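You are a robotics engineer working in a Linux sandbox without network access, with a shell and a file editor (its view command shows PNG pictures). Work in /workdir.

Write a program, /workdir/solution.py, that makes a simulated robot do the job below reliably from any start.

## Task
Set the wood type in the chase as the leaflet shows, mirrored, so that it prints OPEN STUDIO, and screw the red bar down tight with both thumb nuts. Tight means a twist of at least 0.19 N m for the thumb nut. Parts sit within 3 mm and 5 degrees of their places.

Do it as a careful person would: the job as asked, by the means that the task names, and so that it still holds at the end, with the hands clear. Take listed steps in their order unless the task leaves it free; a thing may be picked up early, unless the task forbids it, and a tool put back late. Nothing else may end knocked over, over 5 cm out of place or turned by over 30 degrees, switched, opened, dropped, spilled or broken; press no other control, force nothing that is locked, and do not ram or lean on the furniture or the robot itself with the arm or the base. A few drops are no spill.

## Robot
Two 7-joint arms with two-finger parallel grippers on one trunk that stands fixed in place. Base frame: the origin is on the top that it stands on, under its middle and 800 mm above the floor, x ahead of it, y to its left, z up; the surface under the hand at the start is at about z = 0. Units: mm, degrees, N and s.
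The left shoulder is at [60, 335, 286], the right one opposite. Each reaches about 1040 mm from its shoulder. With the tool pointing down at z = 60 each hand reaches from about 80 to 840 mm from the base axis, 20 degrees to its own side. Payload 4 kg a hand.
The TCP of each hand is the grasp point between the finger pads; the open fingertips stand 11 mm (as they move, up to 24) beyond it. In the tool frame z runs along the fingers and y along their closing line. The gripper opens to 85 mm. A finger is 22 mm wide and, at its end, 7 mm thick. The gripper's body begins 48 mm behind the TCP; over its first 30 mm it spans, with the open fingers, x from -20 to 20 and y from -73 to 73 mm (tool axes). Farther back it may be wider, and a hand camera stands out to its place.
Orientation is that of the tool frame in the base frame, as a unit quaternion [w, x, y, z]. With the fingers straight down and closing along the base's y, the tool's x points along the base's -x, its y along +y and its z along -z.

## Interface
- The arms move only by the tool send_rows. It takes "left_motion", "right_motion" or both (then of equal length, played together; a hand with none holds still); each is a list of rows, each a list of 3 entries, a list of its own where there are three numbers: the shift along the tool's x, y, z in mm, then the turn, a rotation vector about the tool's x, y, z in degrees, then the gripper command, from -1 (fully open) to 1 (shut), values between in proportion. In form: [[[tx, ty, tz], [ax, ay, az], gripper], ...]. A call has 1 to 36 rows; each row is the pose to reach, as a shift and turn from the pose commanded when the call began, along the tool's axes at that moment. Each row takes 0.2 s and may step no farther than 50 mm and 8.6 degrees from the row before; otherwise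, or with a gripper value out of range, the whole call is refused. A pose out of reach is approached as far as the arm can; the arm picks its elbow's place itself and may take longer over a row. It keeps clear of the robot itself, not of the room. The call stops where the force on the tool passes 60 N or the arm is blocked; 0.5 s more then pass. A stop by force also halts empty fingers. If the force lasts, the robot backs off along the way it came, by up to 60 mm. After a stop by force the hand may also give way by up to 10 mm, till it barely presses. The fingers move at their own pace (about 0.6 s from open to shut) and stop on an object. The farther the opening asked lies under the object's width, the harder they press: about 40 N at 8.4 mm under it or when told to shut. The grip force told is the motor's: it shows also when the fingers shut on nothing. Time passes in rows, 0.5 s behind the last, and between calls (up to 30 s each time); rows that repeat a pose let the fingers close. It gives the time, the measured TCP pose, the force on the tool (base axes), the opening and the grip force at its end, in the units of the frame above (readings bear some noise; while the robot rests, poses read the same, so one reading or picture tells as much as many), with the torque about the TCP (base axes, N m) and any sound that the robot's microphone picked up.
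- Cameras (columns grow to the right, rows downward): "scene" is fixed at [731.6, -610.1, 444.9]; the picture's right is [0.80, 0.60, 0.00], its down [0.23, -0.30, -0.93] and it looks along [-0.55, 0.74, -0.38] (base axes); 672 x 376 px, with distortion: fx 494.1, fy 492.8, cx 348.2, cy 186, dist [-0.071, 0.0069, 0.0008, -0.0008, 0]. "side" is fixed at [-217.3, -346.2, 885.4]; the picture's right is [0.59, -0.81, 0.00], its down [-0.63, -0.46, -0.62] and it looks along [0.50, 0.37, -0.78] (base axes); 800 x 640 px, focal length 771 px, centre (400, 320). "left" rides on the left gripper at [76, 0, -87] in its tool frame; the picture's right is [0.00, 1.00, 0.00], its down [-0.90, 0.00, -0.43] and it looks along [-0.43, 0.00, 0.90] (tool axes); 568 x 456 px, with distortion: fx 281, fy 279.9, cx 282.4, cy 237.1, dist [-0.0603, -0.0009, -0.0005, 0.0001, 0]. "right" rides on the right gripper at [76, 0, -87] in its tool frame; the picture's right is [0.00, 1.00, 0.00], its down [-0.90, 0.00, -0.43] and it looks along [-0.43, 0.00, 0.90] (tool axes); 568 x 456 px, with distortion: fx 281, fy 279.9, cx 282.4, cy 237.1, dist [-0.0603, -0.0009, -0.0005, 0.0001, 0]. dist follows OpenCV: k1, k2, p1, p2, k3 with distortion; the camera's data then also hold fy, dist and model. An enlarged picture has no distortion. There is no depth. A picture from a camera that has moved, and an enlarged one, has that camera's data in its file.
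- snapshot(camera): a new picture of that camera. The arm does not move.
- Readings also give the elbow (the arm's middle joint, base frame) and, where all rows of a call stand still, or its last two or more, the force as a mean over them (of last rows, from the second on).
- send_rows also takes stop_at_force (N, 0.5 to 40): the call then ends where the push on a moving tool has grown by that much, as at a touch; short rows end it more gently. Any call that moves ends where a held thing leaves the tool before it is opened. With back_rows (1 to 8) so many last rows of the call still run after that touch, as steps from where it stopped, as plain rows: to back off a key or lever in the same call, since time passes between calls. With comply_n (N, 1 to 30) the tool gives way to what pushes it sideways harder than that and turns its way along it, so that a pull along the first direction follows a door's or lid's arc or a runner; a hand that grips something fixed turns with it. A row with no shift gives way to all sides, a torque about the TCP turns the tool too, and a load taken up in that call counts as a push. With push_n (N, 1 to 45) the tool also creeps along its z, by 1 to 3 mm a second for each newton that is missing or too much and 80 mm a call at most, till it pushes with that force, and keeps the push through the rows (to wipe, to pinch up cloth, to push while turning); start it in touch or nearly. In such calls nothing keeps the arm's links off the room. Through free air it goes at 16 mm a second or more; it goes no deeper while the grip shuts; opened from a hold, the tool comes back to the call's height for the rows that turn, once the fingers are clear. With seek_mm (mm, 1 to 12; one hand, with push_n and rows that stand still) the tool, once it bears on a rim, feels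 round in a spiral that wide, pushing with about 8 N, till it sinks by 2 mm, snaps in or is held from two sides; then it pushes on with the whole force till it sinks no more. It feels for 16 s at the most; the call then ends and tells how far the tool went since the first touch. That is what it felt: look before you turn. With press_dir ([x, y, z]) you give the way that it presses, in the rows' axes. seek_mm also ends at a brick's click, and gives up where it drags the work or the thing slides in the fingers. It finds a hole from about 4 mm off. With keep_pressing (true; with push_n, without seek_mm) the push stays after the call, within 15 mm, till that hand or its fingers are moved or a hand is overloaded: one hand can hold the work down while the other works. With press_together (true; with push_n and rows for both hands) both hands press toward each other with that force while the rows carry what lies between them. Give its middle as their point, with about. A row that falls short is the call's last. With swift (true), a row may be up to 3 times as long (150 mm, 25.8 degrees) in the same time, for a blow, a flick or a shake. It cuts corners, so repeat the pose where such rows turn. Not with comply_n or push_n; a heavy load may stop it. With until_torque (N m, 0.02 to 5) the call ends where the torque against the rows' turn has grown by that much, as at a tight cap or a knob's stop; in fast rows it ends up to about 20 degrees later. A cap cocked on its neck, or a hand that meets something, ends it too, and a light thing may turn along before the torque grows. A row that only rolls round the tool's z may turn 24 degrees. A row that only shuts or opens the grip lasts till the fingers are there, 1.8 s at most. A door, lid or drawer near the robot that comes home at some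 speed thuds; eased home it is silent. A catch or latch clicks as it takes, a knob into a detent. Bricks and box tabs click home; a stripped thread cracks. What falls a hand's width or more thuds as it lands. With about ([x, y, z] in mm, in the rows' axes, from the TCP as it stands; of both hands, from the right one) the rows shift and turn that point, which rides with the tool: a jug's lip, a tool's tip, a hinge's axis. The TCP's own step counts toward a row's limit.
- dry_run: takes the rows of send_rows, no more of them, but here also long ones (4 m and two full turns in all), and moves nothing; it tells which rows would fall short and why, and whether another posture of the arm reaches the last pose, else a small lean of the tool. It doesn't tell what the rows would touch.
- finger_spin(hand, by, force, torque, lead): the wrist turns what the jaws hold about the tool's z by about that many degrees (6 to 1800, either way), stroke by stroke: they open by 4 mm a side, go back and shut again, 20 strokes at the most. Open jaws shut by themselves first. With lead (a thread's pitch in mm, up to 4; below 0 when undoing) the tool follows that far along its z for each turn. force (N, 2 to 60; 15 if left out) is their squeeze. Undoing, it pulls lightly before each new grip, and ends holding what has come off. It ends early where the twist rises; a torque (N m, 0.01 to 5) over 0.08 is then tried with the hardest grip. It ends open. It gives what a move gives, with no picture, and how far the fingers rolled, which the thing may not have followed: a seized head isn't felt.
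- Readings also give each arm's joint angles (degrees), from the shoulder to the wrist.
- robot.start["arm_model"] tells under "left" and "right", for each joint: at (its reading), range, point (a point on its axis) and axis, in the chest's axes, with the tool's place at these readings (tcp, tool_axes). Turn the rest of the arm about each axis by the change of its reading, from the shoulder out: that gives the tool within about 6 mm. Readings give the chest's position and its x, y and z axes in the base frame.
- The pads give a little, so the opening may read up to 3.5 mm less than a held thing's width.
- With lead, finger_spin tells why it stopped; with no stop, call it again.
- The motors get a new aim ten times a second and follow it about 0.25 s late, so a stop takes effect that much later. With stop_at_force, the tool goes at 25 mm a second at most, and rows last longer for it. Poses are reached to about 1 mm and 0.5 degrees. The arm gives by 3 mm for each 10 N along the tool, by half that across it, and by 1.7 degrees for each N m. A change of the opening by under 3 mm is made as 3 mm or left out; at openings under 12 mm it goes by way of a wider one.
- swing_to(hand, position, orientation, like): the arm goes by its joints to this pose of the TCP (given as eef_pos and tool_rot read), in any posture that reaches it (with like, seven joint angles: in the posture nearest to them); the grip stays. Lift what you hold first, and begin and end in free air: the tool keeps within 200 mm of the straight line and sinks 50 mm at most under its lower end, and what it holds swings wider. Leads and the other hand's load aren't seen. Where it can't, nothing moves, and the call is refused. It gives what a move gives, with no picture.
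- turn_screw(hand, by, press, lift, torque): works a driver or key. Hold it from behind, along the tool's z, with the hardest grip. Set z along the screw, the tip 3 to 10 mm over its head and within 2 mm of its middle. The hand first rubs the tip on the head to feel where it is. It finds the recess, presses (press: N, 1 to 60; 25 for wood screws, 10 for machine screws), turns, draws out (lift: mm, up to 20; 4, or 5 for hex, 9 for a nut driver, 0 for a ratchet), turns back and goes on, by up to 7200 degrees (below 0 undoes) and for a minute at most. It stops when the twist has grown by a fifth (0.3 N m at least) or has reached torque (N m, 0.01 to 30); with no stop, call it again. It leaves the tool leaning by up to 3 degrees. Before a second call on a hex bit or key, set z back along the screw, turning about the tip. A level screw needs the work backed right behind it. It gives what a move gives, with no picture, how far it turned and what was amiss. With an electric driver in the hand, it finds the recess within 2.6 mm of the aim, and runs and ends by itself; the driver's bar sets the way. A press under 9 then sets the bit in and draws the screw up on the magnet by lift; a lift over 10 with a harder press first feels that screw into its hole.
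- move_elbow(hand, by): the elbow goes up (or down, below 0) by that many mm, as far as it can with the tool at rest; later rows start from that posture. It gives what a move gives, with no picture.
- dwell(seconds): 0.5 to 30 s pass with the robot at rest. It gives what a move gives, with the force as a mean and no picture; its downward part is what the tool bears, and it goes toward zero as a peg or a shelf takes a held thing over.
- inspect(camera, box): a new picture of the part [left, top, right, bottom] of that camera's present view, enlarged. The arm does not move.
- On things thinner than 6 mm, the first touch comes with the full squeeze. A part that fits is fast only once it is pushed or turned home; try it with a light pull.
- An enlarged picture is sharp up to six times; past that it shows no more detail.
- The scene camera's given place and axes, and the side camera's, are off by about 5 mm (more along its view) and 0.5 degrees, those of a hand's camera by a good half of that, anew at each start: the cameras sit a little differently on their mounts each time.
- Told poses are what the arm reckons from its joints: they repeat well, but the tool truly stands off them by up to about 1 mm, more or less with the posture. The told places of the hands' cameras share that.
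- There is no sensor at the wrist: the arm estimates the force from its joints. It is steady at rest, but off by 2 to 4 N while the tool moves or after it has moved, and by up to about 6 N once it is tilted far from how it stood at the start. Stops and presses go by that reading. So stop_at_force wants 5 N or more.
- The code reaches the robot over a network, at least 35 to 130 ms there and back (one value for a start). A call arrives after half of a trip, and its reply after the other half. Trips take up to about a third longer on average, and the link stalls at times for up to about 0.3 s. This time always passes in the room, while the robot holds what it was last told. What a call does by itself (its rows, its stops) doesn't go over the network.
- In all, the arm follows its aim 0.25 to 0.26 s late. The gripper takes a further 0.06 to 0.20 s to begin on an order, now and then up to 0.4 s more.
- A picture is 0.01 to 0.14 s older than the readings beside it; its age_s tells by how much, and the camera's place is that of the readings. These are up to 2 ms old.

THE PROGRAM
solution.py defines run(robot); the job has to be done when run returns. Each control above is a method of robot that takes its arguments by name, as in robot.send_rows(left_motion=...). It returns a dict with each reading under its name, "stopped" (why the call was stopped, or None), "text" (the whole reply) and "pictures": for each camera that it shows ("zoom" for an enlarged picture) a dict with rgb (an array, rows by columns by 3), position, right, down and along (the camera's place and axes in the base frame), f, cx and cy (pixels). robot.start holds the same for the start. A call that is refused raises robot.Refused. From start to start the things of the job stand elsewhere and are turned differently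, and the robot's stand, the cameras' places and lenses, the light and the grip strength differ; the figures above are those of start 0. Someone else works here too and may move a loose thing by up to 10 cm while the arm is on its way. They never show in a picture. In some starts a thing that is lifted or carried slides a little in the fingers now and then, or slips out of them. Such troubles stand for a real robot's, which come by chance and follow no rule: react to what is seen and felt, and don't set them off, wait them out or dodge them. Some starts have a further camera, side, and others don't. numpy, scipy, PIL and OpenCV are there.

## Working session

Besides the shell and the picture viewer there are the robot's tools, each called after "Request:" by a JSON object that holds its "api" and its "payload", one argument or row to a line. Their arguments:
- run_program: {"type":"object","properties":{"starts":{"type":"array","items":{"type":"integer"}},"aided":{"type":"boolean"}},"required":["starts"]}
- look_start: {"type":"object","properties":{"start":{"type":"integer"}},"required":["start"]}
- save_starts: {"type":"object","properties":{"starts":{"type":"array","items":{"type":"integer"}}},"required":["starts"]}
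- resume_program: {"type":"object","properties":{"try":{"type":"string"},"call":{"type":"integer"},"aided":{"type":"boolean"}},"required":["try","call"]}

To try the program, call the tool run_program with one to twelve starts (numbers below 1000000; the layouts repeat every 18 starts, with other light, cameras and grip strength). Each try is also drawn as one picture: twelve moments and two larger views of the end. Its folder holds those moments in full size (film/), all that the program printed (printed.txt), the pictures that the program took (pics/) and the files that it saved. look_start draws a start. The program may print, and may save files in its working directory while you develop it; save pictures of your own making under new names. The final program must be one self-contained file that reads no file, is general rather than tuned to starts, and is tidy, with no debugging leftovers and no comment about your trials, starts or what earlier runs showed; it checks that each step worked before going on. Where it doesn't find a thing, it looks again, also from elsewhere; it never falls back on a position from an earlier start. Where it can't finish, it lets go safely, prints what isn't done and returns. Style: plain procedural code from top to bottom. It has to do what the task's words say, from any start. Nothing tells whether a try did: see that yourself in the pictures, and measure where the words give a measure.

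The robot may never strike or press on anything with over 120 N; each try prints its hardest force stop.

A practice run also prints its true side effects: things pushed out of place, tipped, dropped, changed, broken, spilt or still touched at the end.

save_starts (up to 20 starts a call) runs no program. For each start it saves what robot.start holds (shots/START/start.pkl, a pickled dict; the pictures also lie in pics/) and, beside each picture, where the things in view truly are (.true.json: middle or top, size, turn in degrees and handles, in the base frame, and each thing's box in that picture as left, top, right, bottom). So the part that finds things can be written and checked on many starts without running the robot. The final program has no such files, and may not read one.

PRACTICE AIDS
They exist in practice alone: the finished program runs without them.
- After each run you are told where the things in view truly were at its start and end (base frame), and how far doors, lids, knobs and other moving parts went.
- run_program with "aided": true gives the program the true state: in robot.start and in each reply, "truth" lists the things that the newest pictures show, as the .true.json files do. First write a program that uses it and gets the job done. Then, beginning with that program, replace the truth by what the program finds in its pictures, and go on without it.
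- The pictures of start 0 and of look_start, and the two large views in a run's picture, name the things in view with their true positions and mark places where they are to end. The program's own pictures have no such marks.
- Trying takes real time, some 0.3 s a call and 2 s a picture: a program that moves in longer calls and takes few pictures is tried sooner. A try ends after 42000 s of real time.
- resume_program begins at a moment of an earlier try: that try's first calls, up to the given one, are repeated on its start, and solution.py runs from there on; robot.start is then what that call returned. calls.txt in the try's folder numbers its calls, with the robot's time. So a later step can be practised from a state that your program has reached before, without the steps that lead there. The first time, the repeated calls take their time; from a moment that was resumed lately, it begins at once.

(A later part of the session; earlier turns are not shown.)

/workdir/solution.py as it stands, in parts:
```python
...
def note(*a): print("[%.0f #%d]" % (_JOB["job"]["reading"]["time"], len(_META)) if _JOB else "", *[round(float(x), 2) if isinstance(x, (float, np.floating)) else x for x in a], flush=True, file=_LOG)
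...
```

Request:
{"api": "resume_program", "payload": {
  "try": "036_start78",
  "call": 1094
}}

```text
start 78: the program ran to its end; ended at 2438 s after 565 calls; force stops 0; side effects: none; picture: runs/039_start78/film.png
truly, at the start (base frame, mm): blank spacer middle [475.0, -179.0, 14.0], turned -114.0 degrees; letter o block middle [265.0, 262.0, 21.0], turned -69.0 degrees; letter p block middle [348.0, -107.0, 21.0], turned -146.0 degrees; letter e block middle [283.0, 184.0, 21.0], turned 178.0 degrees; letter n block middle [415.0, -160.0, 21.0], turned -90.0 degrees; blank spacer middle [250.0, -277.0, 12.0], turned -66.0 degrees; letter s block middle [190.0, -167.0, 17.0], turned -64.0 degrees; letter t block middle [350.0, 239.0, 21.0], turned -118.0 degrees; letter u block middle [398.0, -222.0, 21.0], turned -60.0 degrees; letter d block middle [262.0, -157.0, 21.0], turned 19.0 degrees; letter i block middle [331.0, 196.0, 21.0], turned -90.0 degrees; letter o block middle [247.0, 324.0, 21.0], turned -90.0 degrees; spacing strip middle [435.0, 50.0, 17.0], turned -90.0 degrees; red foot bar middle [417.0, 262.0, 14.0], turned -90.0 degrees; thumb nut middle [331.0, 324.0, 16.0], turned -90.0 degrees; thumb nut middle [399.0, -75.0, 16.0], turned 83.0 degrees
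truly, at the end (base frame, mm): blank spacer middle [353.0, -24.0, 20.0], turned -90.0 degrees; letter o block middle [353.0, 4.0, 24.0], turned -90.0 degrees; letter p block middle [353.0, 37.0, 24.0], turned -90.0 degrees; letter e block middle [352.0, 66.0, 24.0], turned -90.0 degrees; letter n block middle [352.0, 96.0, 24.0], turned -90.0 degrees; blank spacer middle [352.0, 123.0, 20.0], turned -90.0 degrees; letter s block middle [298.0, -21.0, 24.0], turned -90.0 degrees; letter t block middle [297.0, 8.0, 24.0], turned -90.0 degrees; letter u block middle [298.0, 37.0, 24.0], turned -89.0 degrees; letter d block middle [296.0, 71.0, 24.0], turned -90.0 degrees; letter i block middle [296.0, 94.0, 24.0], turned -89.0 degrees; letter o block middle [296.0, 117.0, 24.0], turned -89.0 degrees; spacing strip middle [325.0, 49.0, 20.0], turned 90.0 degrees; red foot bar middle [251.0, 49.0, 17.0], turned -90.0 degrees; thumb nut middle [331.0, 324.0, 16.0], turned -90.0 degrees; thumb nut middle [399.0, -76.0, 16.0], turned 83.0 degrees
```

```bash
cd /workdir && ls src dev && tail -60 runs/039_start78/log.txt
```

```text
dev:
base0.py
brief.py
data.py
debug.py
ends.py
events.py
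fit0.py
k1.py
lg.sh
lib.py
lint.py
loads.py
m1.py
m2.py
m3.py
m4.py
m5.py
mkmeta.py
mkresume.py
mv.py
nutpics.py
nutset.py
par.sh
par2.sh
rect.py
resurveys.py
sheet.py
state.py
strip.py
sub.py
t_bar.py
t_cal.py
t_cal2.py
t_col.py
t_follow.py
t_i.py
t_i2.py
t_inv.py
t_leaf.py
t_level.py
t_load.py
t_long.py
t_nuts.py
t_plan.py
t_plan2.py
t_r.py
t_re.py
t_room.py
t_room2.py
t_spacer.py
t_survey.py
t_t.py
t_wb.py
top.py
truths.py
x.py

src:
00_head.py
10_geometry.py
20_arm.py
25_space.py
30_models.py
40_vision.py
45_search.py
48_find.py
50_survey.py
55_room.py
60_parts.py
65_forme.py
70_plan.py
80_hands.py
90_run.py
[2109 #147]    recheck U 4 [0.59 0.82] [-2.88 -0.83 -0.52 -0.17  1.47 -0.7 ]
[2109 #147] S step 9 None
[2170 #171]    refound [ 0.72 -0.29  0.    0.    0.    0.09]
[2170 #171]    recheck nut 2 [0.54 0.48] [-0.22 -0.15  0.36  0.09 -0.19  0.02]
[2170 #171]    found bar 0.9 [ 330.83 -150.14   13.5 ] 0
[2170 #171] S step 10 [293.96 -19.99  23.5 ]
[2187 #173]    chase [-0.02 -0.02  0.06  0.14]
[2187 #173]    misfit [-3.96  1.06  0.  ] 3.42
[2187 #173]    plan S final 0.97 4
[2193 #174]    reach S right 0.93 [-0.36 -0.39] 37.0
[2206 #174]    gripped 29.0 29.1 [-1.5, -1.0, -0.5]
[2209 #175]    load [0.48 0.45 0.39 0.29] [-0.18  0.76 -0.07  0.   -0.02  0.72]
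[2209 #175]    chase [ 0.09 -0.05 -0.68  0.09]
[2217 #175]    landing S [ -9.18 -68.9   12.2    0.    -0.   -90.  ]
[2224 #175] S step 11 [297.72 -21.71  23.5 ]
[2228 #177]    chase [-0.   -0.38  0.41  0.05]
[2228 #177] T step 1 [ 290.58 -100.14   20.5 ]
[2232 #179]    recognise T as T 0.92 0.92 [ 0.43  0.07  1.73  0.14 -0.1  -0.12] 0
[2232 #179]    plan T final 0.0 4
[2237 #180]    reach T right 0.91 [-0.02 -0.39] 58.0
[2250 #180]    gripped 42.0 42.3 [-1.3, -0.8, 0.3]
[2254 #181]    load [0.54 0.47 0.44 0.33] [-1.04  0.29 -0.05  0.    0.03 -0.12]
[2254 #181]    chase [-0.3  -0.01  0.29 -0.01]
[2262 #181]    landing T [ -9.89 -40.39  18.5   -0.    -0.   -90.  ]
[2268 #181] T step 2 [298.23   5.88  23.58]
[2272 #183]    chase [-0.06  0.16  0.72 -0.01]
[2272 #183] U step 2 [329.24 202.68  20.5 ]
[2282 #185]    recheck U 2 [0.79 0.87] [ 0.24  1.46  1.47 -0.18  0.04 -0.26]
[2282 #185]    recognise U as U 0.95 0.95 [ 0.21 -0.17  1.32 -0.54 -0.1  -0.04] 1
[2282 #185]    plan U final 0.0 3
[2285 #186]    reach U left 0.88 [-0.45  0.34] 58
[2295 #186]    gripped 42 42.3 [1.6, 1.1, 1.3]
[2298 #186]   send left stopped in row 4 (left hand): the held thing left the tool; the commanded p [] F [-0.2, 0.3, 0.0] off 31.4 0.6
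[2298 #186]    SLIPPED U [303.99 113.05  73.37]
[2301 #186] U step 3 None
[2331 #218]    refound [ 1.66 -0.45  0.    0.    0.   -0.  ]
[2331 #218]    found U 0.86 [320.05 166.34  20.5 ] 0
[2331 #218] U step 4 [320.05 166.34  20.5 ]
[2349 #220]    recheck spacer 2 [0.89 0.92] [ 0.74  1.48  1.17  0.28 -1.7  -0.09]
[2349 #220]    recheck O 2 [0.77 0.88] [ 1.09 -0.55  1.84 -0.36  0.4   0.07]
[2349 #220]    recognise U as U 0.95 0.95 [ 0.17 -0.13  1.62  0.06  0.06 -0.14] 0
[2349 #220]    plan U final 0.0 4
[2353 #221]    reach U left 0.91 [-0.28  0.55] 58
[2366 #221]    gripped 42 42.3 [0.3, -0.1, 2.2]
[2370 #222]    load [0.45 0.42 0.43 0.32] [ 0.11  0.29 -0.13  0.   -0.08  0.28]
[2370 #222]    chase [ 1.3  -1.07  1.29  0.11]
[2378 #222]    landing U [ -9.61 -11.11  18.5    0.     0.   -90.  ]
[2384 #222] U step 5 [298.17  37.49  23.65]
[2388 #224]    chase [-0.08  0.02  1.22 -0.18]
[2388 #224] bar step 31 [ 331.2  -150.35   13.5 ]
[2399 #226]    recognise bar as bar 0.96 0.96 [ 0.09  0.14  0.58  0.54 -0.2   0.03] 1
[2399 #226]    plan bar final 0.0 4
[2405 #227]    reach bar right 0.95 [ 0.21 -0.29] 62.0
[2415 #227]    gripped 46.0 45.9 [-0.4, -2.1, 0.6]
[2420 #228]    load [0.52 0.49 0.35 0.14] [-0.33  0.07 -0.51 -0.   -0.09 -0.13]
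[2420 #228]    chase [-0.84  0.72 -0.1   0.05]
[2429 #228]    landing bar [-53.6  -0.   24.6   0.    0.  -90. ]
[2434 #228] bar step 32 [251.17  49.39  17.18]
[2437 #230]    chase [-0.02  0.16 -0.08  0.02]
[2437 #230] result False
```

```bash
cd /workdir; head -90 runs/039_start78/log.txt | cut -c1-150; wc -l src/*
```

```text
[1612 #0] bar step 28 [250.99  50.05  16.5 ]
[1615 #2]    chase [ 0.74 -0.89  0.07  0.01]
[1615 #2]    recheck bar 2 [0.57 0.53] [-0.47  0.23  1.82  0.94 -0.07 -0.02]
[1615 #2]    recheck bar 2 [0.57 0.53] [-0.47  0.23  1.82  0.94 -0.07 -0.02]
[1615 #2]    recognise bar as bar 0.85 0.61 [  -0.72    3.72   13.53   -0.09  -57.57 -170.41] 37
[1615 #2]    misfit [ 3.72  0.72 13.53] 179.87
[1643 #2]   send right stopped in row 11 (right hand): the force on the tool changed by as much as [] F [-0.6, -1.1, 2.2] off 4.2 0.6
[1643 #2]    stroke [-0. -0. -9.] [-0.6, -1.1, 2.2]
[1649 #2]    dragged 180 15.85 [215.9  50.1  50.8] [-0.8, -0.8, 0.5]
[1683 #22]    refound [0.17 0.04 0.   0.   0.   0.04]
[1683 #22] bar step 29 [235.44  49.87  30.03]
[1689 #24]    chase [-0.11  0.27  0.06 -0.03]
[1689 #24]    recheck bar 2 [0.57 0.5 ] [-0.29 -0.49 -0.81  1.29  0.49  0.63]
[1689 #24]    recheck bar 2 [0.57 0.5 ] [-0.29 -0.49 -0.81  1.29  0.49  0.63]
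[1689 #24]    recognise bar as bar 0.88 0.61 [ -0.3    3.54  -6.91 -75.16  -0.13   0.8 ] 38
[1689 #24]    misfit [-23.29   0.45  10.18] 179.27
[1713 #24]   send right stopped in row 10 (right hand): the force on the tool changed by as much as [] F [-2.1, -0.7, 2.1] off 3.7 0.1
[1713 #24]    stroke [-0. -0. -9.] [-2.1, -0.7, 2.1]
[1719 #24]    dragged 0 14.1 [264.1  50.2  38.9] [-8.9, -2.0, 9.2]
[1748 #44]    refound [ 1.29 -0.23  0.    0.    0.   -0.04]
[1748 #44] bar step 30 [248.33  49.86  26.68]
[1756 #46]    chase [ 0.05 -0.03  0.08 -0.05]
[1756 #46]    recheck U 2 [0.76 0.87] [ 0.31 -2.59  0.34  0.49 -0.01  0.04]
[1756 #46]    recheck bar 2 [0.32 0.42] [ 4.52  2.5   3.22 -0.71  0.92  0.43]
[1756 #46]    recheck bar 2 [0.32 0.42] [ 4.52  2.5   3.22 -0.71  0.92  0.43]
[1756 #46]    recognise bar as bar 0.93 0.46 [-0.14 20.23  3.18 37.83  0.37 -0.4 ] 0
[1756 #46]    misfit [-21.24  -0.08   0.  ] 179.67
[1761 #48]    chase [-0.15 -0.05  0.2   0.01]
[1807 #48]   send right stopped in row 8 (right hand): the force on the tool changed by as much as  [] F [-2.6, -2.6, 1.3] off 5.2 0.6
[1807 #48]    stroke [-0. -0. -9.] [-2.6, -2.6, 1.3]
[1812 #48]    dragged 210 0.0 [275.   27.4  59.1] [0.8, 0.3, 9.3]
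[1842 #68]    refound [ 1.47 -0.05  0.    0.    0.   -0.02]
[1842 #68]    recheck nut 4 [0.66 0.62] [-0.24  0.31  0.17 -0.23  0.07 -0.06]
[1842 #68] U step 1 [277.69  27.33  23.5 ]
[1848 #70]    chase [ 0.09 -0.01  0.06  0.01]
[1848 #70]    recheck S 2 [0.64 0.84] [-1.54 -1.88  0.17 -0.73  0.13  2.8 ]
[1848 #70]    recheck T 2 [0.62 0.82] [-1.55 -4.92  0.47 -0.11  0.02  2.29]
[1848 #70]    recheck D 2 [0.68 0.85] [-1.97 -1.15  0.66 -0.42  0.01 -0.14]
[1848 #70]    recheck U 2 [0.38 0.34] [ 0.34  0.64 -0.04  0.07 -0.37  0.75]
[1848 #70]    recheck U 2 [0.38 0.34] [ 0.34  0.64 -0.04  0.07 -0.37  0.75]
[1848 #70]    recognise U as U 0.9 0.42 [-10.81   8.84   0.21   0.     0.     4.32] 0
[1848 #70]    misfit [-11.07  -0.25  -0.  ] 4.45
[1848 #70] S step 1 [295.96 -19.6   23.5 ]
[1853 #72]    chase [-0.17 -0.1   0.3   0.02]
[1853 #72]    recheck T 2 [0.56 0.86] [-1.38 -4.95  0.67 -0.01 -0.45  3.66]
[1853 #72]    misfit [-1.78  1.62  0.  ] 4.41
[1853 #72] S step 2 [295.83 -19.58  23.5 ]
[1857 #74]    chase [ 0.1   0.13  0.26 -0.04]
[1857 #74]    misfit [-1.83  1.64  0.  ] 4.45
[1857 #74] S step 3 [295.84 -19.41  23.5 ]
[1861 #76]    chase [0.12 0.06 0.31 0.  ]
[1861 #76]    misfit [-1.85  1.66  0.  ] 4.4
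[1861 #76] S step 4 [295.95 -19.34  23.5 ]
[1865 #78]    chase [-0.05  0.21  0.3  -0.05]
[1865 #78]    misfit [-1.76  1.64  0.  ] 4.48
[1865 #78] S step 5 [295.92 -19.14  23.5 ]
[1869 #80]    chase [-0.18 -0.24  0.18  0.04]
[1869 #80]    misfit [-1.77  1.64  0.  ] 4.5
[1872 #82]    chase [0.05 0.03 0.45 0.06]
[1918 #82]   send right stopped in row 8 (right hand): the force on the tool changed by as much as  [] F [-2.2, -2.0, 1.6] off 5.3 0.0
[1918 #82]    stroke [-0. -0. -9.] [-2.2, -2.0, 1.6]
[1924 #82]    dragged 210 0.0 [272.   -1.4  59. ] [1.0, 0.4, 8.5]
[1953 #102]    refound [ 0.98 -0.15  0.    0.    0.   -0.07]
[1953 #102] S step 6 [295.9  -19.34  23.5 ]
[1959 #104]    chase [ 0.24 -0.12  0.13 -0.07]
[1959 #104]    recheck S 2 [0.57 0.87] [-0.06 -3.05  0.22  0.11 -1.09 -0.1 ]
[1959 #104]    recheck T 2 [0.33 0.35] [ 0.01  4.9   0.4  -0.06 -0.16  0.45]
[1959 #104]    recheck U 2 [0.63 0.83] [-1.22 -1.54  0.3  -0.12  0.33 -2.39]
[1959 #104]    misfit [-4.81  1.65  0.  ] 4.28
[1963 #106]    chase [-0.14  0.06  0.19  0.03]
[1963 #106]    recheck T 2 [0.3  0.34] [ 1.07  5.28 -0.2  -0.31 -0.26  0.22]
[1963 #106]    recheck T 2 [0.3  0.34] [ 1.07  5.28 -0.2  -0.31 -0.26  0.22]
[1963 #106]    recognise T as T 0.86 0.38 [-8.88 13.12  0.31  0.    0.   -0.39] 0
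[1963 #106]    plan T staged 1.95 4
[1968 #107]    reach T right 0.9 [-0.07 -0.35] 50.0
[1982 #107]    gripped 42.0 42.3 [-2.1, -0.3, 3.5]
[1986 #108]    load [0.54 0.51 0.43 0.28] [-0.19 -0.4  -0.02 -0.    0.16  0.11]
[1993 #108]    landing T [ -15.28 -149.45    9.2     0.     -0.    -90.03]
[1999 #108] S step 7 [292.93 -19.4   23.5 ]
[2002 #110]    chase [-0.06 -0.06  0.42 -0.02]
[2002 #110]    misfit [-3.84  1.08  0.  ] 3.21
[2006 #112]    chase [-0.02 -0.02 -0.06  0.01]
[2006 #112]    plan U staged 1.95 4
[2012 #113]    reach U right 0.95 [ 0.04 -0.32] 58.0
[2024 #113]    gripped 42.0 42.3 [-1.0, -1.3, 0.4]
[2028 #114]    load [0.31 0.48 0.43 0.29] [-1.82  0.03 -0.13 -0.   -0.15  0.14]
[2036 #114]    landing U [ 24.95 150.61   9.2   -0.    -0.   -90.02]
[2042 #114] S step 8 [293.73 -20.16  23.5 ]
[2046 #116]    chase [-0.15  0.13  0.15  0.06]
[2046 #116]    misfit [-3.94  1.07  0.  ] 3.27
    62 src/00_head.py
    63 src/10_geometry.py
    84 src/20_arm.py
   182 src/25_space.py
   111 src/30_models.py
   110 src/40_vision.py
    73 src/45_search.py
   168 src/48_find.py
   144 src/50_survey.py
    37 src/55_room.py
   294 src/60_parts.py
    57 src/65_forme.py
   180 src/70_plan.py
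   316 src/80_hands.py
   161 src/90_run.py
  2042 total
```

```bash
cd /workdir && cat src/90_run.py
```

```text
# ---------------------------------------------------------------- the job

def prepare(job):
    """Surveys the work place, calibrates the hands' cameras and finds the things. Tells whether that worked.

    The landmarks are read twice, as a camera that isn't calibrated yet may take one letter for another.
    """
    for hand in HANDS:
        rise(job, hand, 350 - tool_pose(job, hand)[2, 3])
    for hand in sorted(HANDS, key=lambda hand: -SIDE[hand] * tool_pose(job, hand)[1, 3]):
        park(job, hand)
    for offset in OFFSETS:
        views = survey(job, offset)
        job["chase"] = job["board"] = find_chase(job, by_hand(views))
        if job["chase"] is None:
            continue
        job["room"] = standing_points(job, views[::4])
        landmarks = find_landmarks(job, by_hand(views))
        close = [view for hand in HANDS for view in circle_round(job, hand, landmarks)]
        for hand in HANDS:
            calibrate(job, hand, views + close, landmarks)
        landmarks = find_landmarks(job, [views + close], [pose for _, pose in landmarks])
        if all(calibrate(job, hand, views + close, landmarks) for hand in HANDS):
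            job["chase"] = job["board"] = find_chase(job, [views + close], [job["chase"]])
            if job["chase"] is not None:
                note("chase", show(job["chase"]))
                job["eyes"] = [camera(job, view)[:3, 3] for view in views[::4]]
                find_leaflet(job)
                find_parts(job, views, work_cells())
                clear_room(job)
                return True
    return False


def slack(job, part, slot):
    """The direction in which a part that lies almost in its slot still has to be pushed, and how far; or None."""
    offset, angle = misfit(job, part, slot)
    if slot["kind"] == "nut" or slot["pushes"] > 3 or angle > 12 or abs(offset[1]) > 6 or not -30 < offset[0] < 3:
        return None
    if slot["kind"] == "bar":
        return (-Z, offset[2]) if norm(offset[:2]) < 2.6 and (offset[2] > 1.2 or angle > 1.5) else None
    now, home = (outline(slot["kind"], pose) for pose in (inverse(job["chase"]) @ part["pose"], slot["pose"]))
    for way, allowed in ((X, 1.5), (slot["side"] * Y, 1.1)):
        if (home @ way).min() - (now @ way).min() > allowed + 0.3 * slot["pushes"] and abs(offset[2]) < 1.6:
            return job["chase"][:3, :3] @ way, max(-offset @ way, 0) + 0.4 * slot["pushes"]
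    return None


def strays(job, but):
    """The parts that lie in the chase, but in no slot."""
    return [part for part in contents(job) if part is not but and not on_stud(job, part["kind"], part["pose"])
            and not any(sits(job, part, slot) for slot in job["slots"])]


def make_room(job, part, slot):
    """Frees a part that the fingers can't get at: takes a neighbour away, lifts it out by its corners, or drags it.

    There is no more dragging in the chase once that has gone along.
    """
    points = KDTree(outline(part["kind"], part["pose"]))
    gaps = [np.inf if other is part or other["pose"] is None or over_chase(job, other["pose"])
            else points.query(outline(other["kind"], other["pose"]))[0].min() for other in job["parts"]]
    if plan({**job, "parts": [other for other, gap in zip(job["parts"], gaps) if gap > 45]}, part, slot) is not None:
        for k in np.argsort(gaps):
            if gaps[k] <= 45 and (not examine(job, job["parts"][k]) or move(job, job["parts"][k], None)):
                return
    if part["kind"] not in (*WIDTHS, "spacer") or not move(job, part, None, (15, -15, 30, -30)):
        if not over_chase(job, part["pose"]) or apart(job["chase"], job["board"])[0] < 20:
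            drag(job, part)
        job["failed"].clear()


def look_for(job, part, slot):
    """Searches for a lost part: round where it was last; the next time among the parts that it may have been taken
    for, at the clues to it, and then everywhere.
    """
    place, part["place"], offset = part["place"], None, OFFSETS[slot["steps"] % 3]
    if place is not None:
        return search(job, place, 170, offset)
    for other in sorted(job["parts"], key=lambda other: other["seen"]):
        if other["pose"] is not None and not other["sure"]:
            note("   doubt", other["kind"], other["pose"][:3, 3])
            examine(job, other)
            if part["pose"] is not None:
                return
    clues, tried = [pose for kind, pose in job["clues"] if kind == part["kind"] and plausible(job, kind, pose)], []
    for pose in sorted(clues, key=lambda pose: refuted(job, part["kind"], pose)):
        if len(tried) < 10 and all(apart(pose, other)[0] > 20 for other in tried):
            tried.append(pose)
            part.update(pose=pose, seen=False)
            note("   clue", part["kind"], pose[:3, 3])
            if examine(job, part) or part["pose"] is not None:
                return
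    search(job, np.zeros(3), np.inf, offset)
    slot["steps"] += 3


def advance(job, slot):
    """Looks at the part that belongs in a slot, and does the next thing that it needs. One just lost comes first."""
    just_lost = (part for part in job["parts"] if part["pose"] is None and part["place"] is not None)
    part = next(just_lost, part_for(job, slot))
    note(slot["kind"], "step", slot["steps"], None if part["pose"] is None else part["pose"][:3, 3])
    if part["pose"] is None:
        return look_for(job, part, slot)
    if not examine(job, part) or finished(job, slot):
        return
    lag, seated = slack(job, part, slot), sits(job, part, slot)
    if over_chase(job, part["pose"]): note("   misfit", *misfit(job, part, slot))
    if lag is not None:
        slot["pushes"] += 1
        push(job, part, *lag)
    elif seated and (slot["tight"] or slot["kind"] != "nut"):
        slot["done"] = True
    elif on_stud(job, part["kind"], part["pose"]):
        screw(job, part, slot)
    elif strays(job, part):
        stray = strays(job, part)[0]
        if examine(job, stray) and any(stray is other for other in strays(job, part)) and not move(job, stray, None):
            make_room(job, stray, None)
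    elif not slot_goals(job, part, slot) and not over_chase(job, part["pose"]):
        reopen(job)
    elif not move(job, part, slot):
        make_room(job, part, slot)


def fill_slots(job):
    """Works on the first unfinished slot till none is left, and tells if so. Takes stock where a slot is slow."""
    while True:
        slot = next((slot for slot in job["slots"] if not finished(job, slot)), None)
        if slot is None or slot["steps"] >= 32:
            return slot is None
        slot["steps"] += 1
        if slot["steps"] % 9 == 0:
            search(job, job["chase"][:3, 3], 120, OFFSETS[slot["steps"] // 9 % 3])
        advance(job, slot)


def run(robot):
    slots = make_slots()
    parts = [{"kind": slot["kind"], "pose": None, "sure": False, "seen": False, "place": None, "faced": [],
              "misses": 0} for slot in slots]
    job = {"robot": robot, "reading": robot.start, "slots": slots, "parts": parts,
           "chase": None, "board": None, "room": np.zeros((0, 3)), "leaflet": np.zeros((0, 3)), "eyes": [],
           "held": None, "clues": [], "false": [], "failed": [],
           "mounts": {hand: np.eye(4) for hand in HANDS}, "opening": {hand: OPEN for hand in HANDS}}
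    job["lenses"] = {hand: inverse(tool_pose(job, hand)) @ camera_pose(robot.start["pictures"][hand]) for hand in HANDS}
    try:
        if prepare(job) and fill_slots(job):
            for part in parts:
                part["sure"] = False
            fill_slots(job)
        for hand in HANDS:
            park(job, hand)
    except robot.Refused as refusal:
        print("A move was refused:", refusal)
        if job["held"] is not None:
            set_down_here(job)
    left = [slot["kind"] for slot in slots if not finished(job, slot)]
    print("Not done: " + ", ".join(left) if left else "The type is set and both nuts are tight.")
```

```bash
cd /workdir && cat dev/par2.sh && cat dev/t_inv.py && cat build.sh && ./build.sh && (time timeout 570 dev/par2.sh dev/t_inv.py > tmp/inv_after.txt 2>&1); tail -50 tmp/inv_after.txt | cut -c1-160
```

```text
#!/bin/bash
# usage: par2.sh script  (script gets 0 / 1: every other survey)
export OMP_NUM_THREADS=1 OPENBLAS_NUM_THREADS=1 OPENCV_FOR_THREADS_NUM=1
python3 $1 0 > /tmp/o1 2>&1 & python3 $1 1 > /tmp/o2 2>&1; wait; cat /tmp/o1 /tmp/o2
exec(open('/workdir/dev/lib.py').read())
LOG=[]
def note(*a): LOG.append(a)
for run in [r for r in SURVEYS if int(r.split("/")[-1][:3])>=29][int(sys.argv[1])::2]:
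    job,views,T=surveyed(run); LOG.clear()
    if job['chase'] is None: continue
    t=time.time(); find_parts(job,views,work_cells()); out=[]
    for (_,k,sc,p,sl) in LOG:
        kk,c,y=min(T,key=lambda x:norm(x[1]-p)+5*(x[0]!=k)); e=norm(c-p)
        if e>6 or kk!=k or k=='spacer': out.append('%s %.2f'%(k[:3],sc)+(' !!%s %.0f'%(kk,e) if e>6 or kk!=k else ''))
    print(run[14:],'%ds'%(time.time()-t),'|'.join(out),'LOST' if lost_kinds(job) else '',*lost_kinds(job),flush=True)
#!/bin/bash
# build.sh clean: final solution.py (no notes);  build.sh [extra dev files]: src/*.py + dev/debug.py + extras
cd /workdir
if [ "$1" = clean ]; then
  cat src/*.py | grep -v -E '(^\s*|: )note\(' | python3 -c "
import re,sys
print(re.sub(r'\n+(# -{20})', r'\n\n\n\1', re.sub(r'\n{4,}','\n\n\n',sys.stdin.read())).replace('\n\ndef standing_points','\n\ndef standing_points').rstrip())" > solution.py
else
  cat src/*.py dev/debug.py "$@" > solution.py
fi
python3 -m py_compile solution.py && wc -l solution.py
2071 solution.py
real	9m30.015s
user	0m0.000s
sys	0m0.006s
```

```bash
cd /workdir && sleep 30; cat /tmp/o1 /tmp/o2 | cut -c1-160; ps aux | grep t_inv | head
```

```text
029_start43 61s spa 0.88|spa 0.82 
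029_start46 62s spa 0.87|spa 0.73 
029_start48 57s spa 0.89|spa 0.89 
030_start51 57s spa 0.90|spa 0.85 
030_start53 54s spa 0.89|spa 0.88 
030_start58 78s spa 0.92|spa 0.83 
031_start56 57s spa 0.87|spa 0.84 
031_start62 63s spa 0.86|spa 0.80 
029_start45 61s spa 0.84|spa 0.83 
029_start47 58s spa 0.92|spa 0.88 
029_start49 58s spa 0.90|spa 0.85 
030_start52 57s spa 0.87|spa 0.83 
030_start54 79s spa 0.88|spa 0.84 
030_start68 81s spa 0.91|spa 0.89|T 0.70 !!spacer 268 
031_start57 60s spa 0.86|spa 0.82 
031_start72 92s spa 0.87|spa 0.86 
agent    14872  0.0  0.0   4320  2656 ?        S    18:01   0:00 grep t_inv
```

```bash
cd /workdir && ./build.sh clean && python3 dev/lint.py | grep -v "blank 2"; cp solution.py tmp/solution_040.py; rm -rf tmp/src_040; cp -r src tmp/src_040; grep -c "note(" solution.py
```

```text
2020 solution.py
unused top: ['run']
0
```

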